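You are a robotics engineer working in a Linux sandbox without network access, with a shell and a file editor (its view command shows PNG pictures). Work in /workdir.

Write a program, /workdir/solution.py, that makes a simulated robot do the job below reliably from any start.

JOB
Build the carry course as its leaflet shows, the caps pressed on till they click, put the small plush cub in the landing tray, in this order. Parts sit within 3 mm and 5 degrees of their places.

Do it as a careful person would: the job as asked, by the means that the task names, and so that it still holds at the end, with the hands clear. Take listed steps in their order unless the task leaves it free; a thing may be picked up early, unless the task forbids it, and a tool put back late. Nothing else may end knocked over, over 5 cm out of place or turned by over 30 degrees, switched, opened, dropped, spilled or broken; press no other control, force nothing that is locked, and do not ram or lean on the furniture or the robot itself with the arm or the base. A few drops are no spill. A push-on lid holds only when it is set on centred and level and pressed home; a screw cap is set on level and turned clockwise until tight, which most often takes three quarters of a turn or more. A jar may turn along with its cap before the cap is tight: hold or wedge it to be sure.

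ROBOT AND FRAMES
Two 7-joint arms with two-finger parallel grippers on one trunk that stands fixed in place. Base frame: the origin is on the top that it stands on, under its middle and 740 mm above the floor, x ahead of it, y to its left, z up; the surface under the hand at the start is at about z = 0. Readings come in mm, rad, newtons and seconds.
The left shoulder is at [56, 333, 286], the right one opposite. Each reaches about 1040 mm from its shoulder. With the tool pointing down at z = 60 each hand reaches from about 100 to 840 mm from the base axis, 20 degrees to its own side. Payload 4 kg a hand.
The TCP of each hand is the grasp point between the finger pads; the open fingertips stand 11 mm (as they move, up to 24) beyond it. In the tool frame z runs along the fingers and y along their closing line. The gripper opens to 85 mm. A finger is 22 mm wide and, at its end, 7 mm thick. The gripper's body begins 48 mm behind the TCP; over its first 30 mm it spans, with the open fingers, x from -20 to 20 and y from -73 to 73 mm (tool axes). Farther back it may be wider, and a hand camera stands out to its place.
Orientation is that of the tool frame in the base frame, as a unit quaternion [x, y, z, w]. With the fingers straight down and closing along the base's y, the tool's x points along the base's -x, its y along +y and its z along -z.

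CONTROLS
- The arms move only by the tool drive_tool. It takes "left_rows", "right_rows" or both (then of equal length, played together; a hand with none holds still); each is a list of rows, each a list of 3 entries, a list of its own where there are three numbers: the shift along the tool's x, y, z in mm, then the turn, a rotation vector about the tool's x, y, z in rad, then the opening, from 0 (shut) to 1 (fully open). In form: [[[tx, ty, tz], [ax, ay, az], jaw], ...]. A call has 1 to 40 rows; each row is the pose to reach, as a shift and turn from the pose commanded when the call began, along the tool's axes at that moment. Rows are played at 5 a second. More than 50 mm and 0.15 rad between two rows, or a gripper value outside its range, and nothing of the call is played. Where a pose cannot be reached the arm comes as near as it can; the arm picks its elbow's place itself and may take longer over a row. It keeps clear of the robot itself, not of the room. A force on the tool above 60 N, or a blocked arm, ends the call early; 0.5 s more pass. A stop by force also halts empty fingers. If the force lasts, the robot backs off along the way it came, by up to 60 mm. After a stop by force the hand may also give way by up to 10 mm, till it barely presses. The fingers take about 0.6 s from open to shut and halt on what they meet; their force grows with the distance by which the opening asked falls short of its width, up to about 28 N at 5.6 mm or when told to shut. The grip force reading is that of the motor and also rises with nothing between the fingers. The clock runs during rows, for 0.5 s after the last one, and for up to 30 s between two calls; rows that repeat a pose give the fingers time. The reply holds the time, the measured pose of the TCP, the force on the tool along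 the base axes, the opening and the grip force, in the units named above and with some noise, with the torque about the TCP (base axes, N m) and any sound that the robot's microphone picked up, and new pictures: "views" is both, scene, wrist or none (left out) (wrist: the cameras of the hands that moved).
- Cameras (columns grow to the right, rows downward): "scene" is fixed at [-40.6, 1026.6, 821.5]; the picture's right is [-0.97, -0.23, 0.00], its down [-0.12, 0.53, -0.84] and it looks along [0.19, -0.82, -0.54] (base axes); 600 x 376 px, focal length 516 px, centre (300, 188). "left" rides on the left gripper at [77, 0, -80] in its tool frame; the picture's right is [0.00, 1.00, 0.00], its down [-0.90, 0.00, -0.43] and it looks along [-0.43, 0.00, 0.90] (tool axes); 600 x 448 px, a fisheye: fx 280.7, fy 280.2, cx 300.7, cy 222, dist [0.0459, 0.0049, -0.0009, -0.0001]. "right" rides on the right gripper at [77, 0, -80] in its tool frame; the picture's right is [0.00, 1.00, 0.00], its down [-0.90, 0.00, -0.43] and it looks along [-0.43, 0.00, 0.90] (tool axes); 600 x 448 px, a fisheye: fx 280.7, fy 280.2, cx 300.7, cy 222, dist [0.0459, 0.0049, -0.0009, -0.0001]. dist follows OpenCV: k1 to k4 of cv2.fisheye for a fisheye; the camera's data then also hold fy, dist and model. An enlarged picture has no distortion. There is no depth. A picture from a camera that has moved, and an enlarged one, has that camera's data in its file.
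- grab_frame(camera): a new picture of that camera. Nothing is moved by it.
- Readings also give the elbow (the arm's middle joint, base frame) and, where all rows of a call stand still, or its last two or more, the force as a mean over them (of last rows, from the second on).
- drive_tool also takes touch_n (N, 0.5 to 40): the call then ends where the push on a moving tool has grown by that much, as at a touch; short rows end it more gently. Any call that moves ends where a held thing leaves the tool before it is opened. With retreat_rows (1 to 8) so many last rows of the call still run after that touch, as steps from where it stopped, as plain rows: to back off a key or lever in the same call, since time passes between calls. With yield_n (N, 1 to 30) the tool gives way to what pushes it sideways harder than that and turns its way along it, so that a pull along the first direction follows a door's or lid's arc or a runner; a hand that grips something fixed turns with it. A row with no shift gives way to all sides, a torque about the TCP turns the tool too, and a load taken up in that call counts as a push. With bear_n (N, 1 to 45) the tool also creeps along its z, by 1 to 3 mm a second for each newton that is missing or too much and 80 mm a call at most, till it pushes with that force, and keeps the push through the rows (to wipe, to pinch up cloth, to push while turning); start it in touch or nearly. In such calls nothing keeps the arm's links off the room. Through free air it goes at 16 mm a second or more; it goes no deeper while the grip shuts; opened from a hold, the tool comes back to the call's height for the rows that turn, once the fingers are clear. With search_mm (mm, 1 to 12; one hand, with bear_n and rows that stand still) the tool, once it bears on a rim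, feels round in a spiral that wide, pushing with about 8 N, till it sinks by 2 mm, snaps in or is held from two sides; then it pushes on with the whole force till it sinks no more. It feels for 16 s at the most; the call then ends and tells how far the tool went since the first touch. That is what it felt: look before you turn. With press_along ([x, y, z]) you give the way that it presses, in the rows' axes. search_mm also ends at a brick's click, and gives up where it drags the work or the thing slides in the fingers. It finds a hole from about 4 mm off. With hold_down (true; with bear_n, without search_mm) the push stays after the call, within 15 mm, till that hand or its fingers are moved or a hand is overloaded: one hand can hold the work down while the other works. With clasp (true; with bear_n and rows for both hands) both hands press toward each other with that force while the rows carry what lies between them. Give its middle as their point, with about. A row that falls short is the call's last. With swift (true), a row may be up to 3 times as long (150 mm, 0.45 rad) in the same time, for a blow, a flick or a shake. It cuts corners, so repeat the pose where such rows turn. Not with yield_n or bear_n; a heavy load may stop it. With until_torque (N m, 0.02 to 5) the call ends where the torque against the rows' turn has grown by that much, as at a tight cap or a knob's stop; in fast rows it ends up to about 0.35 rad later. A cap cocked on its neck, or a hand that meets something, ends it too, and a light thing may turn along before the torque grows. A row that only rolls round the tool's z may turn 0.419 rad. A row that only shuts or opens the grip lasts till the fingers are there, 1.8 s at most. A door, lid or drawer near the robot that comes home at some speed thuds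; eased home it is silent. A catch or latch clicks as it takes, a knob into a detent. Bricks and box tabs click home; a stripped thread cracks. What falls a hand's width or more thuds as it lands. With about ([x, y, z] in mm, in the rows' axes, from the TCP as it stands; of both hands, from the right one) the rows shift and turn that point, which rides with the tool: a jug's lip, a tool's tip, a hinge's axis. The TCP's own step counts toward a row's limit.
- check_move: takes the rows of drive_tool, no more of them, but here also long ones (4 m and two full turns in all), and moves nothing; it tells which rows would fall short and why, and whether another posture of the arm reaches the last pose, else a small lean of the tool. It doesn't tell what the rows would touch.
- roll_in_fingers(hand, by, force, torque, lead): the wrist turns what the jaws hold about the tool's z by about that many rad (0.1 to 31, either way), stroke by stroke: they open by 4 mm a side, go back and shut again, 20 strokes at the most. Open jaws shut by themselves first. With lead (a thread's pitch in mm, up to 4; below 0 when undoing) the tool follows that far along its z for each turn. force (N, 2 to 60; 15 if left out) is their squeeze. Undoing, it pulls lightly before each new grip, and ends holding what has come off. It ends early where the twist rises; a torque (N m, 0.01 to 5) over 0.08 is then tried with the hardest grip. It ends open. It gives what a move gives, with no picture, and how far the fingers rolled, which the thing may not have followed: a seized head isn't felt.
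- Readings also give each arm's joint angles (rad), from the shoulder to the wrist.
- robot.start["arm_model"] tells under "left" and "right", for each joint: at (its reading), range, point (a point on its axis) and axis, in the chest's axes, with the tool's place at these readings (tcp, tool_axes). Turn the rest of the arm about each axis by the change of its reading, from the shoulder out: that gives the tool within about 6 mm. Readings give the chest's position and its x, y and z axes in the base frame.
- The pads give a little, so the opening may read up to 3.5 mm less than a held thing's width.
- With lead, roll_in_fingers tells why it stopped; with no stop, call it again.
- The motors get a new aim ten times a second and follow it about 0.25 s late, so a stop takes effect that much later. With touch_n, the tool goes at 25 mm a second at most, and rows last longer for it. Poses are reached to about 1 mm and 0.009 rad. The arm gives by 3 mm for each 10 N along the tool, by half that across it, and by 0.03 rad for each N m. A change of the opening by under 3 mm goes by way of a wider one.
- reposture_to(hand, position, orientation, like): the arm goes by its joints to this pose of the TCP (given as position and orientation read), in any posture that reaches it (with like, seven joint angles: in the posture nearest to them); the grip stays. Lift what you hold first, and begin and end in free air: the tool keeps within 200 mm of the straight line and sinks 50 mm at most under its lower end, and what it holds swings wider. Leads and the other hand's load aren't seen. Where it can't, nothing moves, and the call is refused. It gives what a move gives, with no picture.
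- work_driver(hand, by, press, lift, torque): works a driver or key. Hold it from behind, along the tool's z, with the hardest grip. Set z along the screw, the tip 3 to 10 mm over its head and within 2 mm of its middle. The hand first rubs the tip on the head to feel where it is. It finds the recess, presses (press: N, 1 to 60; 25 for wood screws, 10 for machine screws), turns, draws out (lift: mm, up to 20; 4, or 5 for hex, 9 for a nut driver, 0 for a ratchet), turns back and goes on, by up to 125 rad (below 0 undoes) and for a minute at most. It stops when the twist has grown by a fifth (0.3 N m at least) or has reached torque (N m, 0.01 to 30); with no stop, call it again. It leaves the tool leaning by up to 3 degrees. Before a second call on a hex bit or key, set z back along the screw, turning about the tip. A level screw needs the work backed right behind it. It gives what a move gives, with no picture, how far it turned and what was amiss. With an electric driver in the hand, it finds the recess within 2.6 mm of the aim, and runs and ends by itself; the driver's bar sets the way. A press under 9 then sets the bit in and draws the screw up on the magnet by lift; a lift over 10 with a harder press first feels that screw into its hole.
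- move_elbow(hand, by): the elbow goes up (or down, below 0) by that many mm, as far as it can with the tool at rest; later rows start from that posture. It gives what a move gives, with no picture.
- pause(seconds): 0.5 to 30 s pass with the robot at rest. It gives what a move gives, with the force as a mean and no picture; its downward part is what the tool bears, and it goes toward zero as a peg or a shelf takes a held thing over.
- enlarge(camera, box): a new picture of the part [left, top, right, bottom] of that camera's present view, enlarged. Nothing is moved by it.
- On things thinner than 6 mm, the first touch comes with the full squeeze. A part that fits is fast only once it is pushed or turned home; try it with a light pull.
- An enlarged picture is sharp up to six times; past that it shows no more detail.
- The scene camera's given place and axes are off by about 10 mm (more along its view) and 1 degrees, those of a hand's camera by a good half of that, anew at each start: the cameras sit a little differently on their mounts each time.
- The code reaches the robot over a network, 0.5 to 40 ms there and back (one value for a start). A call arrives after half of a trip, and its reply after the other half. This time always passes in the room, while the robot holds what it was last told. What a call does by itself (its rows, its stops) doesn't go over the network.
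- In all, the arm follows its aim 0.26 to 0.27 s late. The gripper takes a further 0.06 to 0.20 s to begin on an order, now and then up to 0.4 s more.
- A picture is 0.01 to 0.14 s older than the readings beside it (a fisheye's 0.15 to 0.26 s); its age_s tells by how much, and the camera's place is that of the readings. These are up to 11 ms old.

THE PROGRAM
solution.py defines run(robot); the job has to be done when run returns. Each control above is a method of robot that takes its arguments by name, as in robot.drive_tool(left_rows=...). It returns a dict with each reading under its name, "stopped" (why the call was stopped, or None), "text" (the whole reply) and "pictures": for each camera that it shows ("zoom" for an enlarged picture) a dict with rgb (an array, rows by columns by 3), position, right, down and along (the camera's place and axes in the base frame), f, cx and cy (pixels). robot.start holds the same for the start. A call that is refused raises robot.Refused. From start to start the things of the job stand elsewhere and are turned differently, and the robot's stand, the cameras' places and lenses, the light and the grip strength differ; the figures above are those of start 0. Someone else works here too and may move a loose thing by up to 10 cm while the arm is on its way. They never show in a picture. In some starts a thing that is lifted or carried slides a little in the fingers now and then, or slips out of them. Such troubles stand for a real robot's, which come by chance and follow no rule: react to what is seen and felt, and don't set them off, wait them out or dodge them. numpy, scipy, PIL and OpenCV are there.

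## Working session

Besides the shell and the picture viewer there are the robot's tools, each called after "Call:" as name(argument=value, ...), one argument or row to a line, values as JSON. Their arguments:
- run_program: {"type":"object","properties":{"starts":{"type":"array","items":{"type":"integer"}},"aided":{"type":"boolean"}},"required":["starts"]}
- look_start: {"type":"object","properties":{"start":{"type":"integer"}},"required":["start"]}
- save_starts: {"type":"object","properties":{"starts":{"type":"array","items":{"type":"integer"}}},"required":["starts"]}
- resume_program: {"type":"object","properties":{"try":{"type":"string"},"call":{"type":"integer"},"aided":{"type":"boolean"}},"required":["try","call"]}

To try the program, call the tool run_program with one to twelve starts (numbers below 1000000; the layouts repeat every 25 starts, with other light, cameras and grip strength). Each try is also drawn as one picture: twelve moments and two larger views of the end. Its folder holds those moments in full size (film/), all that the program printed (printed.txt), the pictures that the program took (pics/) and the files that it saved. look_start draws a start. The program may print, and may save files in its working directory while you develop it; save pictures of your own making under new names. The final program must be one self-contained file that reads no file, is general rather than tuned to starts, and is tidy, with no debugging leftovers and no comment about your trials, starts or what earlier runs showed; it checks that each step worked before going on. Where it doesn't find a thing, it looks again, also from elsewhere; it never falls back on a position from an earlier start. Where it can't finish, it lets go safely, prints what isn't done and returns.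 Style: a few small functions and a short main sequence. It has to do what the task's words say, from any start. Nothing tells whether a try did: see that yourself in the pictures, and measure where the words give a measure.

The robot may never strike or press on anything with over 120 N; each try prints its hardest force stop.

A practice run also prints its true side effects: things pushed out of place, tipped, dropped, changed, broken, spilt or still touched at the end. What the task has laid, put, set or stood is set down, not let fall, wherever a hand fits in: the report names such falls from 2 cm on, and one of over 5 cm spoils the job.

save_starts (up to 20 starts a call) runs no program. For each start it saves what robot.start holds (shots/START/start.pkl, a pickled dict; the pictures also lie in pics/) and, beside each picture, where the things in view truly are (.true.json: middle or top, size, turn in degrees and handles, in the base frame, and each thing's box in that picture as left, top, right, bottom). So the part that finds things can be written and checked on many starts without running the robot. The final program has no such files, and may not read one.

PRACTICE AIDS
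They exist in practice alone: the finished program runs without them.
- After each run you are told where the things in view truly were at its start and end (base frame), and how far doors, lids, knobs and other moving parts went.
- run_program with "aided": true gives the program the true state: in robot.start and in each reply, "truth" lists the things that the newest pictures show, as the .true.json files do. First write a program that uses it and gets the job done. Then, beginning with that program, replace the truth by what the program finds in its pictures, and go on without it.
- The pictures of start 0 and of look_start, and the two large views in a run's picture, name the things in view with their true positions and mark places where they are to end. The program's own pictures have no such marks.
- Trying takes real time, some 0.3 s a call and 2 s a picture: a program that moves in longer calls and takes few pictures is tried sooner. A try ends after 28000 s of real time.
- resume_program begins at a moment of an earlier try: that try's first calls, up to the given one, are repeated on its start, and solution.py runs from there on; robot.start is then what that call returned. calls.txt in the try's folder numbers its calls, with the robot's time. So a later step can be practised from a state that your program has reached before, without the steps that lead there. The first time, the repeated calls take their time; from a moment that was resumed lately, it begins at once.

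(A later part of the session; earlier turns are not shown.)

```bash
cd /workdir/dev; cat p3_vision.py p4_arm.py
```

```text
# ---------------------------------------------------------------------------- seeing

CELL = 3
PLAN = np.dstack(np.meshgrid(np.arange(-201, 700, CELL), np.arange(-651, 652, CELL), indexing="ij"))
TABLE_COLOUR = np.array([135, 150, 160], np.float32)
HUES = {    # middle and half range of the hue in degrees, least and most saturation
    "red": (2, 12, 0.35, 2), "orange": (22, 6.5, 0.45, 2), "wood": (34, 5.5, 0.35, 2),
    "yellow": (51, 11, 0.28, 2), "green": (125, 30, 0.3, 2), "blue": (217, 15, 0.55, 2),
    "table": (205, 35, 0.07, 0.35)}
# How far a guess may be off, along and about three axes.
FLAT = (30, 30, 0, 0, 0, 0.3)
LOOSE = (30, 30, 10, 0.2, 0.2, 0.3)
LENS = (6, 6, 6, 0.012, 0.012, 0.012, 0.003)


def likeness(rgb, colour):
    """How much each colour looks like the named one, from 0 to 1."""
    def above(value, limit, soft):
        return np.clip(0.5 + (value - limit) / soft, 0, 1)

    if colour == "striped":
        return np.maximum(likeness(rgb, "red"), likeness(rgb, "white"))
    hue, saturation, value = cv2.split(cv2.cvtColor(np.nan_to_num(rgb), cv2.COLOR_RGB2HSV))
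    if colour == "dark":
        return above(95, value, 40) * above(0.5, saturation, 0.2) * np.isfinite(rgb[..., 0])
    if colour == "white":
        warmth = (rgb[..., 0] - rgb[..., 2]) / (value + 1)
        return above(0.28, saturation, 0.1) * above(np.nan_to_num(warmth), -0.04, 0.06) * above(value, 110, 30)
    middle, spread, least, most = HUES[colour]
    return (above(spread, abs((hue - middle + 180) % 360 - 180), 4) * above(value, 35, 20)
            * above(saturation, least, least / 2) * above(most, saturation, 0.1))


class Camera:
    """What is learnt of a hand camera: its colour cast, and how it truly sits and magnifies."""

    def __init__(self):
        self.gain = np.ones(3, np.float32)
        self.error = np.zeros(7)


class View:
    """One picture of a hand camera."""

    def __init__(self, picture, camera, given=None):
        self.data, self.camera, self.given = picture, camera, given
        if given is None:
            axes = np.array([picture[axis] for axis in ("right", "down", "along")]).T
            self.given = frame(picture["position"], Rotation.from_matrix(axes).as_rotvec())
        self.rgb = cv2.GaussianBlur(picture["rgb"].astype(np.float32), (0, 0), 0.8)

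    def eye(self):
        return self.given @ frame(self.camera.error[:3], self.camera.error[3:6])

    def project(self, points):
        data, seen = self.data, apply(inv(self.eye()), points)
        if "dist" in data:
            aside = np.hypot(seen[..., 0], seen[..., 1]) + 1e-9
            angle = np.arctan2(aside, seen[..., 2])
            scale = angle * np.polyval([*data["dist"][::-1], 1], np.minimum(angle, 1.3) ** 2) / aside
        else:
            scale = 1 / np.maximum(seen[..., 2], 1e-3)
        focal = np.array([data["f"], data.get("fy", data["f"])]) * (1 + self.camera.error[6])
        return seen[..., :2] * scale[..., None] * focal + (data["cx"], data["cy"])

    def colours(self, pixels):
        """The colours at a table of pixel places; nan outside the picture."""
        found = cv2.remap(self.rgb, pixels.astype(np.float32), None, cv2.INTER_LINEAR,
                          borderValue=(np.nan,) * 3)
        if "dist" in self.data:
            found[norm(pixels - (self.data["cx"], self.data["cy"]), axis=-1) > 310] = np.nan
        return found * self.camera.gain

    def blank(self, cloud):
        """Leave out what a convex thing covers."""
        cv2.fillConvexPoly(self.rgb, cv2.convexHull(self.project(cloud).astype(np.int32)), (np.nan,) * 3)

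    def plan(self, height):
        """The picture as a map of the level plane at that height."""
        return self.colours(self.project(np.dstack([PLAN, np.full(PLAN.shape[:2], height)])))

    def balance(self):
        """Take the camera's colour cast from the table top."""
        rgb = self.plan(0)[(abs(PLAN - (250, 0)) < (200, 430)).all(-1)]
        grey = rgb[(rgb.max(1) > 50) & (rgb.min(1) > 0.6 * rgb.max(1))]
        self.camera.gain = self.camera.gain * TABLE_COLOUR / np.median(grey, axis=0)


def stencil(patches, yaw):
    """Weights that add up a turned pattern of patches, one table for each colour."""
    size = int(max(np.hypot(abs(x) + a, abs(y) + b) for _, x, y, a, b, _ in patches) / CELL) + 1
    cells = np.dstack(np.mgrid[-size:size + 1, -size:size + 1]) * CELL @ level(yaw=yaw)[:2, :2]
    tables = {}
    for colour, x, y, length, width, weight in patches:
        cover = np.clip(((length, width) - abs(cells - (x, y))) / CELL + 0.5, 0, 1).prod(-1)
        tables[colour] = tables.get(colour, 0) + weight * cover / cover.sum()
    return tables


def streaks(plan, yaw):
    """How clearly a map shows lines that run in that direction, from 0 to 1."""
    dx, dy = np.nan_to_num(np.gradient(plan, axis=(0, 1)))
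    along, across = (norm(dx * np.cos(way) + dy * np.sin(way), axis=2) for way in (yaw, yaw + np.pi / 2))
    return np.maximum(across - 2 * along, 0) / (across + 5)


def matches(view, kind, floor=0, near=None, least=0.5):
    """Level poses at which the kind's pattern shows in the view, the best first."""
    plan = view.plan(floor + kind.patch_height)
    maps = {colour: likeness(plan, colour) for colour in {patch[0] for patch in kind.patches} - {"streak"}}
    scores = np.array([sum(cv2.filter2D(maps[colour] if maps else streaks(plan, yaw), -1, table,
                                        borderType=cv2.BORDER_CONSTANT)
                           for colour, table in stencil(kind.patches, yaw).items()) for yaw in kind.yaws])
    best = scores.max(0)
    if near is not None:
        best[norm(PLAN - near[:2, 3], axis=-1) > 30] = 0
    for _ in range(6):
        cell = np.unravel_index(best.argmax(), best.shape)
        if best[cell] < least:
            return
        yield level(*PLAN[cell], floor, kind.yaws[scores[:, cell[0], cell[1]].argmax()])
        best[norm(PLAN - PLAN[cell], axis=-1) < 20] = 0


def outline(cloud, eye):
    """Points on a convex cloud's outline as seen from eye, and the outline's direction at each."""
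    towards = Rotation.align_vectors([(0, 0, 1)], [cloud.mean(0) - eye])[0]
    rays = towards.apply(cloud - eye)
    flat = 1000 * rays[:, :2] / np.maximum(rays[:, 2:], 1)
    corners = cloud[cv2.convexHull(flat.astype(np.float32), returnPoints=False).ravel()]
    sides = np.roll(corners, -1, axis=0) - corners
    lengths = norm(sides, axis=1)
    ends = np.cumsum(lengths)
    along = np.linspace(0, ends[-1], int(np.clip(ends[-1] / 1.5, 24, 160)) + 2)[1:-1]
    side = np.searchsorted(ends, along)
    ways = sides[side] / lengths[side, None]
    return corners[side] + ways * (along - ends[side] + lengths[side])[:, None], ways


def edges(view, cloud, colour, pose, reach):
    """Look up to reach mm across a shape's outline for its edge.

    Gives rows of: the point on the shape (3), the edge's pixel (2), the outward direction (2)
    and whether an edge was found. Points outside the picture are left out.
    """
    eye = apply(inv(pose), view.eye()[:3, 3])
    points, ways = outline(cloud, eye)
    pixels = view.project(apply(pose, points))
    along = view.project(apply(pose, points + 0.1 * ways)) - pixels
    outward = along[:, ::-1] * (1, -1) / (norm(along, axis=1, keepdims=True) + 1e-9)
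    span = int(np.clip(reach * view.data["f"] / norm(cloud.mean(0) - eye), 2, 60))
    steps = np.arange(-span - 3, span + 4)
    rgb = view.colours(pixels[:, None] + steps[:, None] * outward[:, None])
    change = np.nan_to_num(norm(rgb[:, 2:] - rgb[:, :-2], axis=2))
    before, middle, after = change[:, 1:-3], change[:, 2:-2], change[:, 3:-1]
    strength = middle * (middle >= before) * (middle >= after)
    if colour:
        inside = likeness(rgb, colour)
        strength *= inside[:, :-6] - inside[:, 6:] > 0.4
    rows = np.arange(len(points))
    best = (np.sqrt(strength) / (1 + (steps[3:-3] / span) ** 2)).argmax(1)
    a, b, c = before[rows, best], middle[rows, best], after[rows, best]
    across = best - span + np.clip((c - a) / (2 * (2 * b - a - c) + 1e-6), -0.5, 0.5)
    found = np.c_[points, pixels + across[:, None] * outward, outward, strength[rows, best] > 5]
    return found[np.isfinite(rgb[:, span + 3, 0])]


def fit(views, kind, guess, slack, pivot=None, reach=8):
    """Move a guessed pose till the kind's shapes lie on the edges in the views.

    slack tells how far the guess may be off along and about the pivot's axes; seven more values
    let the camera's error be learnt too. Gives the pose and the share of outline that was found.
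    """
    camera, pivot = views[0].camera, level(*kind.points(guess).mean(0)) if pivot is None else pivot
    scales, first_error = np.r_[slack, np.zeros(13 - len(slack))], camera.error
    basis = np.diag(scales)[scales > 0]

    def state(x):
        change = x @ basis
        camera.error = first_error + change[6:]
        return pivot @ frame(change[:3], change[3:6]) @ inv(pivot) @ guess

    def misfit(x):
        pose = state(x)
        return np.concatenate([((view.project(apply(pose, e[:, :3])) - e[:, 3:5]) * e[:, 5:7]).sum(1)
                               for view, e in zip(views, seen)])

    x = np.zeros(len(basis))
    for reach in np.geomspace(reach, 0.8, 5):
        seen = [np.vstack([edges(view, *shape, state(x), reach) for shape in kind.shapes]) for view in views]
        found = np.concatenate([e[:, 7] for e in seen])
        zoom = np.concatenate([np.full(len(e), view.data["f"] / apart(view.eye(), guess))
                               for view, e in zip(views, seen)])
        spread = np.maximum(0.35 * reach * zoom, 0.6)
        for _ in range(3):
            miss = misfit(x)
            slopes = np.array([misfit(x + 1e-3 * unit) - miss for unit in np.eye(len(x))]) / 1e-3
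            weights = found / (spread ** 2 + miss ** 2) / 4
            x -= np.linalg.solve(slopes * weights @ slopes.T + np.eye(len(x)), slopes * weights @ miss + x)
    share = (found * (abs(misfit(x)) < np.maximum(0.5 * zoom, 1))).sum() / max(len(found), 30)
    pose = state(x)
    if kind.alike is ROUND:     # its turn about its own axis does not show
        pose[:3, :3] = Rotation.align_vectors([pose[:3, 2]], [guess[:3, 2]])[0].as_matrix() @ guess[:3, :3]
    return pose, share


def best_fit(views, kind, guesses, slack, pivot=None, reach=8):
    """The best of several fits: pose, share and the guess it came from. The first guess is favoured."""
    fits = [(*fit(views, kind, guess, slack, pivot, reach), guess) for guess in guesses]
    return max(fits, key=lambda found: found[1] + 0.04 * (found is fits[0]))


# ---------------------------------------------------------------------------- moving

MARGIN = 22         # room that the hand keeps on its way


class Arm:
    """One arm with its hand, its camera and what it holds."""

    def __init__(self, robot, side):
        self.robot, self.side, self.camera = robot, side, Camera()
        self.sign = 1 if side == "left" else -1
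        self.shoulder = np.array([60, 330 * self.sign, 286])
        self.opening, self.board = WIDE_OPEN, None
        self.held = self.grip = None        # the kind of thing in the hand, and the tool's pose on it
        self.heard = ""                     # since the fingers last moved
        self.read(robot.start)
        self.aim = self.pose
        self.sample = robot.start["pictures"][side]
        self.mount = inv(self.pose) @ View(self.sample, self.camera).given

    def read(self, reply):
        turn = Rotation.from_quat(reply[f"{self.side}_orientation"]).as_rotvec()
        self.pose = frame(reply[f"{self.side}_position"], turn)
        self.gap, self.squeeze = reply[f"{self.side}_finger_gap"], reply[f"{self.side}_grasp_force"]
        self.heard += str(reply.get("heard", ""))
        self.roll = self.sign * reply[f"{self.side}_joint angles"][6]

    def rows(self, poses):
        rows, last = [], np.zeros(3)
        for pose in poses:
            shift, turn = offset(self.aim, pose)
            if norm(turn - last) > np.pi:
                turn *= 1 - 2 * np.pi / norm(turn)
            rows.append([shift.tolist(), turn.tolist(), self.opening / WIDE_OPEN])
            last = turn
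        return {f"{self.side}_rows": rows}

    def can_follow(self, poses):
        picked = np.unique(np.linspace(0, len(poses) - 1, 40).round().astype(int))
        try:
            text = self.robot.check_move(**self.rows([poses[i] for i in picked]))["text"]
        except self.robot.Refused as refusal:
            note("check refused", refusal)  #D
            return False
        if "fall short" in text: note("check", text)  #D
        return "fall short" not in text

    def drive(self, poses, **touch):
        """Go through the poses. With touch_n a touch may end the move; tells whether one did."""
        for first in range(0, len(poses), 18):
            some = poses[first:first + 18]
            reply = self.robot.drive_tool(**self.rows(some), **touch)
            self.read(reply)
            short = reply["stopped"] or apart(self.pose, some[-1]) > 12
            self.aim = self.pose if short else some[-1]
            if self.held and (self.gap < 1.2 or self.squeeze < 1):
                name, self.held = self.held.name, None
                raise Trouble(f"the {name} is not in the fingers")
            if short and touch:
                return True
            if short:
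                raise Trouble(f"the {self.side} arm did not get through")
        return False

    def move(self, pose, step=20, **touch):
        return self.drive(between(self.aim, pose, step), **touch)

    def settle(self, pose):
        """Move to a pose, and make up for what the arm falls short by."""
        if self.move(pose, 5, touch_n=6):
            return
        for _ in range(3):
            miss = pose[:2, 3] - self.pose[:2, 3]
            if norm(miss) < 0.8:
                break
            self.drive([level(*0.6 * miss) @ self.aim] * 2)

    def set_opening(self, opening):
        self.held, self.heard, self.opening = None, "", min(opening, WIDE_OPEN)
        self.drive([self.aim])

    def look(self, points=None):
        """A picture taken at rest: the whole view, or enlarged round the points."""
        self.drive([self.aim] * 3)
        if points is None:
            picture = self.robot.grab_frame(camera=self.side)["pictures"][self.side]
        else:
            pixels = View(self.sample, self.camera, self.pose @ self.mount).project(points)
            low, high = pixels.min(0), pixels.max(0)
            half = np.clip((high - low).max() / 2 + 20, 55, 200)
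            middle = np.clip((low + high) / 2, half, np.array(self.sample["rgb"].shape[1::-1]) - half)
            box = [int(value) for value in (*(middle - half), *(middle + half))]
            picture = self.robot.enlarge(camera=self.side, box=box)["pictures"]["zoom"]
        view = View(picture, self.camera)
        for cloud in hand_shapes(self.gap):
            view.blank(apply(self.pose, cloud))
        return view

    def balls(self):
        """The hand and its load as balls in the tool frame."""
        return loaded_balls(self.held, self.grip) if self.held else hand_balls(self.opening)

    def azimuth(self, pose):
        """The direction from the shoulder; behind the column it is counted round the outer side."""
        x, y, _ = pose[:3, 3] - self.shoulder
        return wrapped(np.arctan2(y, x) - self.sign * 0.8) + self.sign * 0.8

    def roll_at(self, pose):
        """The last joint's angle at that pose with the elbow up, mirrored for the right arm."""
        return wrapped(np.pi + self.azimuth(backed(pose, 310)) - heading(pose))

    def slack(self, poses):
        """How far the poses keep from the near and the far end of the arm's reach."""
        stretch = norm(np.array(poses)[:, :3] @ (0, 0, -310, 1) - self.shoulder, axis=1)
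        return min(stretch.min() - 250, 722 - stretch.max())

    def swing(self, start, end, roll):
        """Poses round the arm's column from start to end, turning the way that the wrist can."""
        ends = np.array([(norm(pose[:2, 3] - self.shoulder[:2]), self.azimuth(pose), pose[2, 3])
                         for pose in (start, end)])
        change = ends[1] - ends[0]
        yaw = roll + change[1] - wrapped(roll + change[1] - heading(end) + heading(start))
        rest = offset(start, level(yaw=-yaw) @ end)[1]
        count = int(max(norm(change * (1, ends[:, 0].max(), 1)) / 40, (abs(yaw) + norm(rest)) / 0.13)) + 1
        poses = []
        for share in np.arange(1, count + 1) / count:
            radius, azimuth, height = ends[0] + share * change
            poses.append(level(yaw=share * yaw) @ start @ frame(turn=share * rest))
            poses[-1][:3, 3] = (self.shoulder[0] + radius * np.cos(azimuth),
                                self.shoulder[1] + radius * np.sin(azimuth), height)
        return poses

    def routes(self, start, end, roll, balls, solids):
        """Clear ways up from start, round the column and down to end; the lowest first."""
        solids = solids + [BOOKS]
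        ends = room([start, end], balls, solids).min(1)
        for height in (0, *range(int(min(start[2, 3], end[2, 3])) + 35, 420, 35)):
            first, last = (raised(pose, max(0, height - pose[2, 3])) for pose in (start, end))
            route = between(start, first) + self.swing(first, last, roll) + between(last, end)
            away = norm(np.array(route)[:, None, :2, 3] - (start[:2, 3], end[:2, 3]), axis=2)
            needed = np.minimum((ends + 0.25 * away).min(1) - 3, MARGIN)
            if self.slack(route) > 0 and (room(route, balls, solids).min(1) > needed).all():
                yield route

    def travel(self, end, solids):
        """Go to a pose by a clear way; the last stretch is felt for."""
        for route in islice(self.routes(self.aim, end, self.roll, self.balls(), solids), 4):
            if self.can_follow(route):
                self.drive(route[:-1])
                if self.drive(route[-1:], touch_n=8):
                    raise Trouble(f"the {self.side} hand met something on its way")
                return
        raise Trouble(f"the {self.side} arm finds no clear way")

    def go_high(self, pose):
        """Rise above everything and go to a high pose, with the elbow up."""
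        if apart(self.pose, pose) < 5:
            return
        if self.slack([raised(self.aim, pose[2, 3] - self.aim[2, 3])]) < 0:
            self.move(backed(self.aim, 60))
        self.aim = self.pose
        while self.aim[2, 3] < pose[2, 3] - 15:
            rise = raised(self.aim, min(160, pose[2, 3] - self.aim[2, 3]))
            self.move(rise, 40)
        self.opening = WIDE_OPEN
        self.drive([self.aim])
        like = [-self.sign * self.azimuth(pose), 0.2, 0, 1.6, 0, 1.3, self.sign * self.roll_at(pose)]
        self.read(self.robot.reposture_to(hand=self.side, position=pose[:3, 3].tolist(), like=like,
                                          orientation=Rotation.from_matrix(pose[:3, :3]).as_quat().tolist()))
        self.aim = pose
```

```bash
cd /workdir/dev; cat p5_scene.py
```

```text
# ---------------------------------------------------------------------------- finding things

# High places to look from: side, x, y and heading. The first of each side is its usual one.
LOOKOUTS = [("left", 400, 150, np.pi), ("right", 400, -150, np.pi), ("right", 300, -430, np.pi),
            ("left", 250, 130, np.pi), ("left", 330, 450, np.pi), ("right", 200, 60, 2.5),
            ("left", 60, 640, -1.9), ("left", 480, 330, np.pi), ("right", 480, -330, np.pi)]
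HIGH = 350
SURE = 0.45         # the share of its outline that a thing has to show


def locate(arm, kind, guesses):
    """Just how a thing lies, from two high views and some guesses; None if it is not there."""
    points, start = np.vstack([kind.points(guess) for guess in guesses]), arm.aim
    views = [arm.look(points)]
    first, share, _ = best_fit(views, kind, guesses, LOOSE)
    note("  first", kind.name, guesses[0], first, share)  #D
    if share < SURE:
        return None
    arm.move(level(-80, 80 * arm.sign) @ start, 40)
    views.append(arm.look(points))
    arm.move(start, 40)
    ray = views[0].eye()[:3, 3] - first[:3, 3]
    nearer = [level(*ray / ray[2] * rise) @ first for rise in (-14, 0, 14, 28)]
    pose, share, _ = best_fit(views, kind, guesses + nearer, LOOSE)
    note("  second", pose, share)  #D
    resting = [guess for guess in guesses if abs(kind.points(pose) - kind.points(guess))[:, 2].max() < 3.5]
    if resting:
        pose = best_fit(views, kind, resting, FLAT)[0]
    note("located", kind.name, pose, share, bool(resting))  #D
    return pose if share > SURE else None


class Bench:
    """The two arms, and the things that they have seen on the table."""

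    def __init__(self, robot):
        self.arms = {side: Arm(robot, side) for side in ("right", "left")}
        self.things = []

    def waiting(self, kind):
        return [thing for thing in self.things if thing.kind is kind and not thing.seated]

    def record(self, kind, pose):
        """Take a thing into the list, in place of the nearest one known or else the one seen longest ago."""
        known = self.waiting(kind)
        same = [thing for thing in known if apart(thing.pose, pose) < 18]
        if same or sum(thing.kind is kind for thing in self.things) == kind.count:
            self.things.remove((same + known)[0])
        self.things.append(Thing(kind, pose))
        return self.things[-1]

    def solids(self, without=None):
        return [TABLE] + ROBOT_SOLIDS + [s for thing in self.things if thing is not without for s in thing.solids()]

    def park(self, arm):
        arm.go_high(downward(290, 480 * arm.sign, HIGH, np.pi))

    def go_to(self, side, x, y, yaw):
        for arm in self.arms.values():
            if arm.side != side:
                self.park(arm)
        self.arms[side].go_high(downward(x, y, HIGH, yaw))
        return self.arms[side]

    def call(self, arm):
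        self.go_to(*next(lookout for lookout in LOOKOUTS if lookout[0] == arm.side))

    def floor(self, pose):
        """The height of what lies under a pose: the board or the table."""
        on_board = any((abs(apply(inv(board.pose), pose[:3, 3])[:2]) < (90, 210)).all()
                       for board in self.waiting(BOARD))
        return 16 * on_board

    def hidden(self, view, pose):
        """Whether the leaflet or a seated part stands between the camera and a place."""
        ray = np.linspace((*pose[:2, 3], pose[2, 3] + 15, 4), (*view.eye()[:3, 3], 4), 80)
        screens = [s for thing in self.things if thing.seated or thing.kind is LEAFLET for s in thing.solids()]
        return bool(screens) and room([np.eye(4)], ray, screens).min() < 0

    def spots(self, view, kind):
        """Places on the table or the board at which a view seems to show a thing of that kind."""
        if not kind.holds:
            return matches(view, kind)
        return (pose for floor in (0, 16) for pose in matches(view, kind, floor)
                if floor == self.floor(pose) and not self.hidden(view, pose)
                and apart(view.eye(), pose) < (540 if kind in (TRAY, CUB, POST) else 750))

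    def notice(self, view, kind):
        """Bring the list of things of one kind up to date with a view."""
        missing = kind.count - sum(thing.kind is kind and thing.seated for thing in self.things)
        fits = (fit([view], kind, spot, FLAT) if kind.shapes else (spot, 1) for spot in self.spots(view, kind))
        seen = [self.record(kind, pose) for pose, _ in islice((f for f in fits if f[1] > SURE), missing)]
        for thing in seen: note("sight", kind.name, thing.pose)  #D
        return seen

    def search(self, arm, view, kind, hints):
        """Look closely at each place where a thing of that kind may be, and give the first that is there."""
        if not kind.shapes or kind is BOARD:
            return next(iter(self.notice(view, kind)), None)
        places = chain(([hint] for hint in hints),
                       ([spot @ rest for rest in kind.rests] for spot in self.spots(view, kind)),
                       ([thing.pose] for thing in self.waiting(kind)))
        for guesses in places:
            pose = locate(arm, kind, guesses)
            if pose is not None and all(apart(pose, thing.pose) > 9 for thing in self.things if thing.seated):
                return self.record(kind, pose)
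        return None

    def find(self, kind, side="left", hints=()):
        """Look from one high place after another till a thing of that kind is found."""
        first = next(lookout for lookout in LOOKOUTS if lookout[0] == side)
        for lookout in sorted(LOOKOUTS, key=lambda lookout: lookout is not first):
            arm = self.go_to(*lookout)
            view = arm.look()
            view.balance()
            for other in (BAR, CAP, TRAY, CUB) if kind.holds else ():
                self.notice(view, other)
            thing = self.search(arm, view, kind, hints if lookout in LOOKOUTS[:2] else ())
            if thing:
                return thing
        raise Trouble(f"the {kind.name} was not found")


def calibrate(bench, arm):
    """Learn how the hand camera sits, and just where the board is, from four views of it."""
    bench.find(LEAFLET, arm.side)
    board = bench.find(BOARD, arm.side)
    bench.call(arm)
    views = [arm.look(BOARD.points(board.pose))]
    for along, height, turn in ((-110, 170, -1.5), (0, 100, 0), (70, 200, 1.5)):
        spot = board.pose @ level(y=along * arm.sign)
        arm.travel(downward(*spot[:2, 3], height, arm.azimuth(spot) + np.pi + turn * arm.sign), bench.solids())
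        views.append(arm.look(apply(spot, block((-90, 90), (-90, 90), (16,)))))
    arm.board, share, _ = best_fit(views, BOARD, [board.pose], FLAT + LENS)
    note("calibrated", arm.side, arm.board, share, (arm.camera.error * [1, 1, 1, 1e3, 1e3, 1e3, 1e3]), arm.camera.gain)  #D
    if share < SURE:
        raise Trouble(f"the {arm.side} camera could not be calibrated on the board")
    board.pose = arm.board


# ---------------------------------------------------------------------------- choosing a grip

TILTS = np.radians([0, -12, 12, -24, 24, -36, 36, -46, 46, -56, 56])


def hover(kind, pose):
    """Where the hand waits before a grip and after it."""
    return backed(pose, 85 if kind in (POST, CUB) else 60)


def lifted(pose):
    return backed(raised(pose, 28), 32)


def above_seat(kind, pose):
    return raised(pose, kind.depth + 26)


def grips(kind):
    """Tool poses on a part, each with its opening and with how much less well it holds."""
    for (x, y, yaw), tilt, (high, tip), (narrow, opening) in product(
            kind.holds, TILTS, enumerate(kind.tip_heights), enumerate(kind.openings)):
        height = tip + 10 * np.cos(tilt) + 11 * abs(np.sin(tilt))
        aside = abs(y if kind is TRAY else x) * (2 if kind.alike is ROUND else 0.08)
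        yield backed(downward(x, y, height, yaw, tilt), 14), opening, 3 * high + 1.5 * narrow + aside


def awkwardness(arm, kind, pose, opening, solids):
    """How tight a pose is for the hand, the arm's reach and its wrist; infinite if it can't be."""
    waiting, tilt = hover(kind, pose), np.arccos(np.clip(-pose[2, 2], -1, 1))
    if tilt > 1.1:
        return np.inf
    slack, roll = arm.slack([pose, waiting, raised(lifted(pose), 30)]), abs(arm.roll_at(pose))
    if slack < 0 or roll > 2.85:
        return np.inf
    poses = [pose, backed(pose, 15), backed(pose, 35), waiting, lifted(pose), raised(waiting, 70)]
    clear = room(poses, hand_balls(opening), solids).min(0)
    if clear.min() < 0.5:
        return np.inf
    return np.maximum(20 / (clear + 1) - 0.6, 0).sum() + 40 / (slack + 10) + 2 * max(roll - 1.8, 0) + 3 * tilt


def best_end(arm, kind, seats, grip, solids):
    """Of several poses for a held thing, the one that suits the hand best, with its cost."""
    costs = [awkwardness(arm, kind, seat @ grip, kind.release, solids) + 0.3 * abs(arm.roll_at(seat @ grip))
             for seat in seats]
    return min(costs), seats[np.argmin(costs)]


def plans(arm, thing, seats, solids):
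    """Ways for an arm to take a thing to one of the seats: (cost, grip, opening, seat), the best first."""
    kind, found = thing.kind, []
    picks = [(cost + awkwardness(arm, kind, thing.pose @ grip, opening, solids), grip, opening)
             for grip, opening, cost in grips(kind)]
    for cost, grip, opening in sorted((pick for pick in picks if pick[0] < np.inf), key=lambda pick: pick[0])[:60]:
        extra, end = best_end(arm, kind, seats, grip, solids)
        if extra < np.inf:
            found.append((cost + extra, grip, opening, end))
    return sorted(found, key=lambda plan: plan[0])


def choose(bench, thing, seat):
    """The best arm, grip, opening and seat pose for which the whole way is clear and in reach."""
    kind, solids = thing.kind, bench.solids(without=thing)
    offers = {arm: plans(arm, thing, [arm.board @ seat @ level(yaw=yaw) for yaw in kind.alike], solids)
              for arm in bench.arms.values()}
    note("offers", [(a.side, len(o), round(float(o[0][0]), 1) if o else None) for a, o in offers.items()])  #D
    for arm in sorted((arm for arm in offers if offers[arm]),
                      key=lambda arm: offers[arm][0][0] + 2 * (apart(arm.pose, thing.pose) > 600)):
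        bench.call(arm)
        for cost, grip, opening, end in offers[arm][:30]:
            pose = thing.pose @ grip
            there = next(arm.routes(arm.aim, hover(kind, pose), arm.roll, hand_balls(opening), bench.solids()), None)
            carry = next(arm.routes(lifted(pose), above_seat(kind, end @ grip), arm.roll_at(pose),
                                    loaded_balls(kind, grip), solids), None)
            if there and carry and arm.can_follow(there + [pose] * 2 + carry + [end @ grip]):
                note("chosen", arm.side, cost, pose, end @ grip, opening)  #D
                return arm, grip, opening, end
            note("   no", cost, pose, bool(there), bool(carry))  #D
    raise Trouble(f"no hand can get at the {kind.name}")
```

```bash
cd /workdir/dev; cat p6_job.py; cat dbg.py t1.py ed.py x7.py
```

```text
# ---------------------------------------------------------------------------- the job

IN_FINGERS = (1, 0.3, 4, 0.02, 0.04, 0.01)      # how far a guess at a held part may be off, in the tool's axes
IN_SEAT = (2, 2, 2, 0.02, 0.02, 0.02)
NUDGES = [(0, 0)] * 3 + [(radius * np.cos(a), radius * np.sin(a)) for radius in (1.1, 2) for a in turns(72)]
STEPS = ([(POST, seat) for seat in POST_SEATS] + [(BAR, BAR_SEAT)] + [(CAP, seat) for seat in CAP_SEATS]
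         + [(TRAY, TRAY_SEAT), (CUB, CUB_SEAT)])


def measure(arm, kind, guesses, slack, pivot=None):
    """A thing's pose from a close look, or None if it does not show where it is thought to be."""
    if kind is CUB:
        return next(matches(arm.look(), CUB, guesses[0][2, 3], near=guesses[0]), None)
    pose, share, _ = best_fit([arm.look(kind.points(guesses[0]))], kind, guesses, slack, pivot)
    note("measure", kind.name, guesses[0], "->", pose, share)  #D
    return pose if share > 0.3 else None


def confirm(arm, thing, within):
    """Make sure that a thing still lies where it did, and note its place more exactly."""
    found = measure(arm, thing.kind, [thing.pose], FLAT)
    if found is None or apart(found, thing.pose) > within + 6 * (thing.kind is CUB):
        raise Trouble(f"the {thing.kind.name} is no longer where it was")
    thing.pose = found


def pick(bench, arm, thing, grip, opening):
    """Go to a thing and take it up."""
    kind = thing.kind
    arm.set_opening(opening)
    arm.travel(hover(kind, thing.pose @ grip), bench.solids())
    confirm(arm, thing, 6)
    pose = thing.pose @ grip
    arm.settle(backed(hover(kind, pose), -15))
    arm.move(arm.aim @ level(z=apart(arm.pose, pose)), 4, touch_n=4)
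    if apart(arm.pose, pose) > 5:
        raise Trouble(f"the fingers met something on their way to the {kind.name}")
    confirm(arm, thing, 3)
    arm.set_opening(kind.shut)
    arm.held, arm.grip = kind, inv(thing.pose) @ arm.pose
    aside = (inv(grip) @ arm.grip)[1, 3]
    arm.grip = arm.grip @ level(y=-aside)
    note("gripped", arm.pose, arm.gap, arm.squeeze, aside)  #D
    bench.things.remove(thing)
    arm.drive(between(arm.aim, raised(arm.aim, 28), 6) + between(raised(arm.aim, 28), lifted(arm.aim), 12))


def regauge(arm):
    """Measure how the held part sits in the fingers; it may have slid down or swung."""
    kind, pads = arm.held, arm.pose @ level(z=14)
    swings = (0,) if kind in (CAP, CUB) else (0, -0.2, 0.2, -0.4, 0.4)
    guesses = [raised(pads @ frame(turn=(0, swing, 0)) @ level(z=-14) @ inv(arm.grip), -slide)
               for slide in range(0, 50 if kind is POST else 15, 5) for swing in swings]
    found = measure(arm, kind, guesses, IN_FINGERS, pads)
    if found is None:
        raise Trouble(f"the {kind.name} does not show in the fingers")
    arm.grip = inv(found) @ arm.pose


def insert(bench, arm, seat):
    """Lower the held part into its seat by touch; while it stays on the rim, measure and try again."""
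    kind = arm.held
    for nudge in NUDGES:
        regauge(arm)
        pose = level(*nudge) @ seat @ arm.grip
        if room([pose], hand_balls(kind.width), bench.solids()).min() < -3:
            break
        arm.settle(raised(pose, kind.depth + 3))
        note("entry", pose, arm.pose)  #D
        entered = raised(arm.aim, -8)
        arm.drive(between(arm.aim, entered, 1.5) + between(entered, raised(entered, -kind.depth), 4), touch_n=6)
        if arm.pose[2, 3] < pose[2, 3] + kind.depth - 4 and not is_home(arm, pose):
            arm.move(raised(arm.aim, pose[2, 3] - arm.pose[2, 3] - 10), 2, touch_n=25 if kind is CAP else 12)
        if is_home(arm, pose):
            return
        arm.move(raised(pose, kind.depth + 8), 8)
    raise Trouble(f"the {kind.name} does not go into its place")


def is_home(arm, pose):
    return "snap" in arm.heard if arm.held is CAP else arm.pose[2, 3] < pose[2, 3] + 2.5


def lay_down(arm, seat):
    """Lower the soft cub till the tray bears it."""
    arm.settle(raised(seat @ arm.grip, CUB.depth + 15))
    arm.move(raised(seat @ arm.grip, -2), 5, touch_n=7)
    if apart(arm.pose, seat @ arm.grip) > 12:
        raise Trouble("the cub does not go down into the tray")


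def place(bench, arm, seat):
    """Carry the held thing to its seat, put it in, let go and see that it sits there."""
    kind = arm.held
    arm.travel(above_seat(kind, seat @ arm.grip), bench.solids())
    if kind is CUB:
        lay_down(arm, seat)
    else:
        insert(bench, arm, seat)
    arm.set_opening(kind.release)
    arm.move(hover(kind, arm.aim), 12)
    found = measure(arm, kind, [seat], IN_SEAT)
    note("seated", found)  #D
    if found is None or apart(found, seat) > (20 if kind is CUB else 3):
        raise Trouble(f"the {kind.name} does not sit in its place")
    bench.things.append(Thing(kind, seat, seated=True))


def free_spot(bench, arm):
    """A place on the table where the held thing can be stood, well away from all else."""
    kind, solids = arm.held, bench.solids()
    places = sorted((level(x, y * arm.sign) for x in (180, 255, 330, 405) for y in range(-120, 500, 60)),
                    key=lambda place: apart(place, arm.pose))
    for place in places:
        spots = [place @ level(yaw=yaw) for yaw in turns(45)]
        clear = room([spot @ arm.grip for spot in spots], arm.balls(), solids[1:]).min(1)
        if clear.max() > 20:
            cost, spot = best_end(arm, kind, [s for s, c in zip(spots, clear) if c > 20], arm.grip, solids[1:])
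            if cost < 6:
                return spot
    raise Trouble(f"there is no room to set the {kind.name} down")


def let_go(bench, arm):
    """Set down what the hand still holds, on a free spot if it gets there, and draw back."""
    with suppress(Trouble):
        if arm.held:
            arm.move(raised(arm.aim, 40), 6)
            with suppress(Trouble):
                regauge(arm)
        if arm.held:
            arm.travel(raised(free_spot(bench, arm) @ arm.grip, 45), bench.solids())
    with suppress(Trouble):
        if arm.held:
            arm.move(raised(arm.aim, -arm.aim[2, 3]), 3, touch_n=4)
            bench.record(arm.held, arm.pose @ inv(arm.grip))
    arm.set_opening(max(arm.opening, arm.gap + 40 if arm.held is CUB else arm.gap + 14))
    if arm.pose[2, 3] < HIGH - 100:
        arm.move(backed(arm.aim, 50), 12, touch_n=15)


def install(bench, kind, seat):
    """Get one thing into its seat, beginning anew when something goes wrong."""
    hints = [holder.pose @ hole for holder in bench.waiting(HOLDER) for hole in HOLDER_HOLES if kind is POST]
    for attempt in range(8):
        thing = bench.find(kind, "right" if kind is TRAY else "left", hints)
        arm, grip, opening, end = choose(bench, thing, seat)
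        try:
            pick(bench, arm, thing, grip, opening)
            return place(bench, arm, end)
        except Trouble as trouble:
            print(f"{trouble}; trying again")
            let_go(bench, arm)
        if attempt == 0:
            hints.insert(0, end)
    raise Trouble(f"the {kind.name} could not be put in its place")


def run(robot):
    robot = Spy(robot)  #D
    bench, done = Bench(robot), 0
    try:
        for arm in bench.arms.values():
            calibrate(bench, arm)
        holder = bench.find(HOLDER)
        bench.things += [Thing(POST, holder.pose @ hole) for hole in HOLDER_HOLES]
        for kind, seat in STEPS:
            install(bench, kind, seat)
            done += 1
        print("The course is built and the cub lies in the tray.")
    except (Trouble, robot.Refused) as trouble:
        print(f"Stopped: {trouble}. Not done:", ", ".join(kind.name for kind, _ in STEPS[done:]))
    for arm in bench.arms.values():
        with suppress(Trouble, robot.Refused):
            if arm.held:
                let_go(bench, arm)
            bench.park(arm)
def show(T): return f'({T[0,3]:.1f},{T[1,3]:.1f},{T[2,3]:.1f} y{np.degrees(heading(T)):.1f} t{np.degrees(np.arccos(np.clip(abs(T[2,2]),0,1))):.1f})'
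CALLS=[0,0.0,0]
def note(*a):
    print(f'[{CALLS[0]} {CALLS[1]:.0f}s]',*[show(x) if isinstance(x,np.ndarray) and x.shape==(4,4) else (np.round(np.array(x,float),2).tolist() if isinstance(x,(np.ndarray,float,np.floating)) else x) for x in a])
class Spy:
    def __init__(s,r): s.r=r; s.start=r.start; s.Refused=r.Refused; s.old={}
    def __getattr__(s,name):
        def call(**kw):
            CALLS[0]+=1
            r=getattr(s.r,name)(**kw)
            CALLS[1]=r.get('time',CALLS[1])
            h=kw.get('hand') or ('left' if 'left_rows' in kw else 'right')
            if (name=='drive_tool' and (r['stopped'] or len(kw)>1 or r.get('heard'))):
                note('  ',name[:5],h,{k:v for k,v in kw.items() if k in('touch_n','bear_n','search_mm')},r[h+'_position'],'F',r[h+'_force'],'gap',r[h+'_finger_gap'],(r['stopped'] or '')[11:80],r.get('heard',''))
            return r
        return call

import pickle as _pk
FITS=[];_PICS={}
_fit=fit; _best=best_fit
def _log(views,kind,**k):
    if all('dist' not in v.data for v in views) and CALLS[0]:
        for v in views:
            if not hasattr(v,'_p'): v._p={**v.data,'rgb':cv2.imencode('.jpg',v.data['rgb'],[1,95,cv2.IMWRITE_JPEG_SAMPLING_FACTOR,cv2.IMWRITE_JPEG_SAMPLING_FACTOR_444])[1],'blank':getattr(v,'_b',[])}
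        FITS.append(dict(call=CALLS[0],kind=kind.name,pics=[v._p for v in views],gain=views[0].camera.gain,error=views[0].camera.error.copy(),**k))
        _pk.dump(FITS,open('fits.pkl','wb'))
def best_fit(views,kind,guesses,slack,pivot=None,reach=8):
    out=_best(views,kind,guesses,slack,pivot,reach)
    _log(views,kind,guesses=guesses,guess=out[2],slack=slack,pivot=pivot,reach=reach,out=out)
    return out
_blank=View.blank
def _bl(s,c): s._b=getattr(s,'_b',[])+[c]; _blank(s,c)
View.blank=_bl
import sys,pickle,time,json; sys.path.insert(0,'dev')
exec(''.join(open(f'dev/{n}.py').read() for n in ('p1_geometry','p2_things','p3_vision','p4_arm','p5_scene','p6_job','dbg')))
np.set_printoptions(suppress=True,linewidth=200,precision=2)
from sheet import sheet
def draw(view,shapes,pose,reach=1):
    im=view.data['rgb'].copy(); m=np.isnan(view.rgb[...,0]); im[m]=im[m]//2+np.uint8([0,0,60])
    for s in shapes:
        e=edges(view,*s,pose,reach); uv=view.project(apply(pose,e[:,:3]))
        for u,r in zip(uv,e):
            ok=r[7] and norm(u-r[3:5])<max(1,0.5*view.data['f']/apart(view.eye(),pose))
            cv2.circle(im,tuple(np.round(u).astype(int)),1,(0,255,0) if ok else (255,0,255),-1)
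    return im

from PIL import Image
import glob
def load(run,n,cam=None):
    d=glob.glob(f'/workdir/runs/{run}*')[0]
    f=glob.glob(f'{d}/pics/{n:03d}_*.json'); f=[x for x in f if 'true' not in x][0]
    j=json.load(open(f)); j=j.get('camera',j) if isinstance(j.get('camera'),dict) else j
    p={k:(np.array(v) if isinstance(v,list) else v) for k,v in j.items()}; p['rgb']=np.array(Image.open(f[:-4]+'png').convert('RGB'))
    return View(p,cam or Camera())
KINDS={k.name:k for k in (BOARD,HOLDER,POST,BAR,CAP,TRAY)}
def mk(p,c):
    v=View({**p,'rgb':cv2.imdecode(p['rgb'],1)},c)
    for b in p.get('blank',[]): v.blank(b)
    return v
def fits(run):
    out=[]
    for d in sorted(glob.glob(f'/workdir/runs/{run}*/fits.pkl')):
        for e in pickle.load(open(d,'rb')):
            c=Camera(); c.gain=e['gain']; c.error=e['error'].copy(); e['cam']=c; e['run']=d.split('/')[-2]
            e['views']=lambda e=e,c=c:[mk(p,c) for p in e['pics']]
            out.append(e)
    return out
def edit(f,*pairs):
    import glob
    f=glob.glob(f'/workdir/dev/{f}*.py')[0]
    s=open(f).read()
    for a,b in zip(pairs[::2],pairs[1::2]):
        assert s.count(a)==1,(s.count(a),a)
        s=s.replace(a,b)
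    open(f,'w').write(s)
def run(robot):
    robot=Spy(robot); b=Bench(robot); a=b.arms['left']; del b.arms['right']
    r=Arm(robot,'right'); b.park(r)
    calibrate(b,a)
    holder=b.find(HOLDER); b.things+=[Thing(POST,holder.pose@h) for h in HOLDER_HOLES]
    rng=np.random.default_rng(int(robot.start['pictures']['left']['rgb'].sum()))
    b.call(a); v=a.look()
    for k in (BAR,CAP,CUB): b.notice(v,k)
    for kind,seat in ((POST,POST_SEATS[0]),(POST,POST_SEATS[1]),(CAP,CAP_SEATS[0]),(CAP,CAP_SEATS[1]),(BAR,BAR_SEAT),(CUB,CUB_SEAT)):
        try:
            th=b.waiting(kind)[0]
            arm,grip,o,end=choose(b,th,seat); pick(b,a,th,grip,o)
            route=next(a.routes(a.aim,above_seat(kind,end@a.grip),a.roll,a.balls(),b.solids()))
            k=int(rng.integers(1,len(route)-1)); rows=a.rows(route[:k+2])
            for row in rows['left_rows'][k:]: row[2]=0.6
            rep=robot.drive_tool(**rows); a.read(rep); a.aim=a.pose; a.held=None; a.opening=51
            note('dropped',kind.name,route[k]@inv(a.grip),rep['stopped'],rep.get('heard'))
            b.call(a); a.look()
        except (Trouble,robot.Refused) as t: print(t); let_go(b,a)
    for lo in (LOOKOUTS[3],LOOKOUTS[4]):
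        b.go_to(*lo); a.look()
```

```bash
cd /workdir; ls runs; ls runs/013_*; cat runs/013_start7/printed.txt 2>/dev/null | head -60; cat dev/sheet.py; cat dev/col.py | head -30
```

```text
002_start0
003_start0
004_start0
005_start0
006_start9
007_start12
007_start6
008_start0
008_start1
009_start0
009_start2
009_start4
009_start6
010_start0
011_start0
012_start4
013_start1
013_start5
013_start7
013_start8
runs/013_start1:
calls.txt
film
film.png
fits.pkl
pics
printed.txt
solution.py

runs/013_start5:
calls.txt
film
film.png
fits.pkl
pics
printed.txt
solution.py

runs/013_start7:
calls.txt
film
film.png
fits.pkl
pics
printed.txt
solution.py

runs/013_start8:
calls.txt
film
film.png
fits.pkl
pics
printed.txt
solution.py
[8 20s] sight leaflet (540.0,-78.0,0.0 y-2.0 t0.0)
[10 22s] sight board (316.7,-4.9,0.0 y-0.2 t0.0)
[16 30s]    drive left {'touch_n': 8} [316.7, -114.8, 170.4] F [0.0, -0.2, 0.3] gap 85.2  
[21 35s]    drive left {'touch_n': 8} [316.7, -4.3, 101.4] F [0.3, -0.1, 0.6] gap 85.2  
[26 40s]    drive left {'touch_n': 8} [317.1, 64.5, 200.4] F [-0.8, 0.2, 0.6] gap 85.2  
[28 42s] calibrated left (320.6,0.6,0.0 y-0.1 t0.0) 0.91 [-2.33, 0.93, 0.76, 11.06, -7.62, -2.94, -3.16] [1.19, 1.23, 1.26]
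[35 50s]   first post holder (405.0,291.0,0.0 y90.0 t0.0) (406.4,280.1,29.7 y90.5 t10.0) 0.69
[39 54s]   second (399.2,290.1,6.8 y89.8 t9.3) 0.62
[39 54s] located post holder (399.2,290.1,6.8 y89.8 t9.3) 0.62 False
[41 55s] sight crossbar (314.3,362.6,0.0 y79.7 t0.0)
[41 55s] sight cap (444.0,97.9,0.0 y-0.0 t0.0)
[41 55s] sight cap (451.2,244.9,0.0 y-0.0 t0.0)
[41 55s] sight cub (324.0,129.0,16.0 y96.0 t0.0)
[41 55s] offers [('left', 60, 1.0)]
[42 55s] chosen left 0.95 (415.2,259.5,105.9 y89.8 t9.3) (378.6,0.5,112.0 y119.9 t0.0) 38
[46 63s]    drive left {'touch_n': 8} [427.6, 260.2, 189.6] F [-0.3, 0.3, 0.8] gap 37.6  
[48 64s] measure post (399.8,258.2,11.2 y89.8 t9.3) -> (399.2,259.0,11.2 y89.8 t9.3) 0.23
the post is no longer where it was
[50 68s]    drive left {'touch_n': 15} [434.6, 260.2, 238.6] F [-0.1, 0.5, -0.5] gap 51.4  
[50 68s] offers [('left', 60, 0.9)]
[54 77s] chosen left 0.94 (415.2,259.5,105.9 y89.8 t9.3) (262.6,0.7,112.0 y119.9 t0.0) 38
[58 82s]    drive left {'touch_n': 8} [430.3, 260.2, 191.0] F [-0.6, -0.5, -0.1] gap 37.6  
[60 84s] measure post (399.8,258.2,11.2 y89.8 t9.3) -> (399.3,258.8,11.2 y89.8 t9.3) 0.2
the post is no longer where it was
[62 87s]    drive left {'touch_n': 15} [435.9, 260.9, 240.5] F [0.2, -1.2, 0.5] gap 51.4  
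[62 87s] offers [('left', 60, 4.5)]
[66 97s] chosen left 4.48 (444.0,97.9,28.0 y180.0 t0.0) (378.6,0.5,161.0 y119.9 t0.0) 37
[70 101s]    drive left {'touch_n': 8} [443.8, 96.8, 90.5] F [0.5, -0.5, -0.1] gap 36.8  
[72 102s] measure cap (444.0,97.9,0.0 y-0.0 t0.0) -> (443.4,97.5,0.0 y-0.0 t0.0) 1.0
[73 103s]    drive left {'touch_n': 6} [442.8, 96.9, 73.4] F [0.1, -0.3, -0.5] gap 36.8  
[76 108s]    drive left {'touch_n': 4} [443.3, 97.5, 27.2] F [0.0, -0.2, 0.3] gap 36.8  
[78 109s] measure cap (443.4,97.5,0.0 y-0.0 t0.0) -> (443.3,97.4,0.0 y-0.0 t0.0) 0.81
[79 110s] gripped (443.5,97.4,27.6 y179.9 t0.2) 20.9 22.1 -0.04
[81 115s]    drive left {} [378.5, -1.2, 199.7] F [-0.4, -0.6, 0.0] gap 50.6  thud
[81 115s] dropped cap (378.6,0.5,172.0 y-60.1 t0.0) None thud
[86 122s] offers [('left', 60, 9.0)]
[87 122s] chosen left 9.02 (459.4,244.9,29.9 y180.0 t36.0) (266.7,-6.4,162.9 y119.9 t36.0) 37
[91 127s]    drive left {'touch_n': 8} [494.6, 241.9, 77.1] F [-0.4, 0.7, 0.0] gap 37.0  
[93 128s] measure cap (451.2,244.9,0.0 y-0.0 t0.0) -> (450.8,242.2,0.0 y-0.0 t0.0) 0.96
[94 129s]    drive left {'touch_n': 6} [485.6, 241.3, 66.0] F [-0.4, 0.6, 0.2] gap 37.0  
[98 135s]    drive left {'touch_n': 4} [458.9, 242.9, 29.7] F [0.1, -0.5, 0.7] gap 37.0  
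[100 136s] measure cap (450.8,242.2,0.0 y-0.0 t0.0) -> (450.5,242.0,0.0 y-0.0 t0.0) 0.92
[101 137s] gripped (458.9,243.1,29.5 y179.9 t36.0) 21.1 23.0 -1.07
[103 140s]    drive left {} [479.1, 241.0, 187.1] F [0.3, 0.2, 0.3] gap 51.3  thud
[103 140s] dropped cap (469.4,242.9,123.7 y0.1 t0.1) None thud
the left arm did not get through
[105 143s] offers [('left', 59, 8.7)]
the left arm did not get through
[107 145s] offers [('left', 60, 5.0)]
the left arm did not get through
Traceback (most recent call last):
  File "solution.py", line 1134, in run
    b.go_to(*lo); a.look()
    ~~~~~~~^^^^^
  File "solution.py", line 742, in go_to
    self.arms[side].go_high(downward(x, y, HIGH, yaw))
import sys,glob
from PIL import Image, ImageDraw
def sheet(files,out,cols=3,size=600,labels=None):
    ims=[Image.open(f).convert('RGB') if isinstance(f,str) else Image.fromarray(f) for f in files]
    ims=[i.resize((size,int(i.height*size/i.width)),Image.LANCZOS) if i.width!=size else i for i in ims]
    h=max(i.height for i in ims); rows=(len(ims)+cols-1)//cols
    S=Image.new('RGB',(cols*size,rows*h))
    for k,i in enumerate(ims):
        ImageDraw.Draw(i).text((4,4),labels[k] if labels else (files[k].split('/')[-1] if isinstance(files[k],str) else str(k)),fill='yellow')
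        S.paste(i,((k%cols)*size,(k//cols)*h))
    S.save(out)
if __name__=='__main__':
    run=sys.argv[1]; cols=int(sys.argv[2]); size=int(sys.argv[3])
    d=glob.glob(f'/workdir/runs/{int(run):03d}_*')[0]
    fs=[f for n in sys.argv[4:] for f in sorted(glob.glob(f'{d}/pics/{int(n):03d}_*.png'))]
    sheet(fs,'/workdir/v/a.png',cols,size)
import sys,pickle,json; sys.path.insert(0,'dev')
from core import *
np.set_printoptions(suppress=True,linewidth=200,precision=2)
def truth(s):
    T={}
    for c in ['scene','left','right']:
        for t in json.load(open(f'shots/{s}/pics/000_{c}.true.json'))['things']:
            if 'centre' in t: T[(t['name'],tuple(t['centre']))]=t
    return list(T.values())
if __name__=='__main__':
  S={}
  for s in range(20):
    d=pickle.load(open(f'shots/{s}/start.pkl','rb')); T=truth(s)
    bx=[t for t in T if 'cub' in t['name']][0]['centre'][0]
    for h in ('left','right'):
        v=View(d['pictures'][h],np.zeros(7))
        X,Y=np.meshgrid(np.arange(150,450,5),np.arange(-450,400,5))
        c=v.colours(v.project(np.stack([X,Y,0*X],-1))).reshape(-1,3); c=c[np.isfinite(c[:,0])]
        c=c[(c.max(1)>50)&(c.min(1)>0.6*c.max(1))]; tab=np.median(c,0)
        g=np.array([135,150,160])/tab
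        S.setdefault('gain',[]).append(g/g.mean()); S.setdefault('tab',[]).append(tab)
        pts={'wood':[(bx+30,-70,16),(bx-25,10,16),(bx+75,30,16),(bx+80,290,24)],'green':[(bx+45,65,16),(bx-42,70,16)],'blue':[(bx-18,135,50)],'head':[(bx-5,100,58)],'table':[(bx-120,0,0),(bx,-260,0),(bx+110,-100,0),(bx+140,200,0)]}
        for t in T:
            x,y,z=t['centre']; a=np.radians(t.get('yaw',0)); u=np.array([-np.sin(a),np.cos(a),0])
            if 'cap' in t['name']: pts.setdefault('cap',[]).append((x,y,14))
            if 'tray' in t['name']: pts['tray']=[(x,y,20)]
            if 'bar' in t['name']: pts['red']=[(x,y,12)]; pts['white']=[np.array([x,y,12])+30*u]
            if 'leaflet' in t['name']: pts['leaf']=[np.array([x,y,20])-89*u+k*np.array([np.cos(a),np.sin(a),0]) for k in (-100,100)]
        for k,P in pts.items():
            uv=v.project(np.array(P,float)); ok=(uv[:,1]<270)&(uv[:,1]>5)&(norm(uv-[300,222],axis=1)<290)
```

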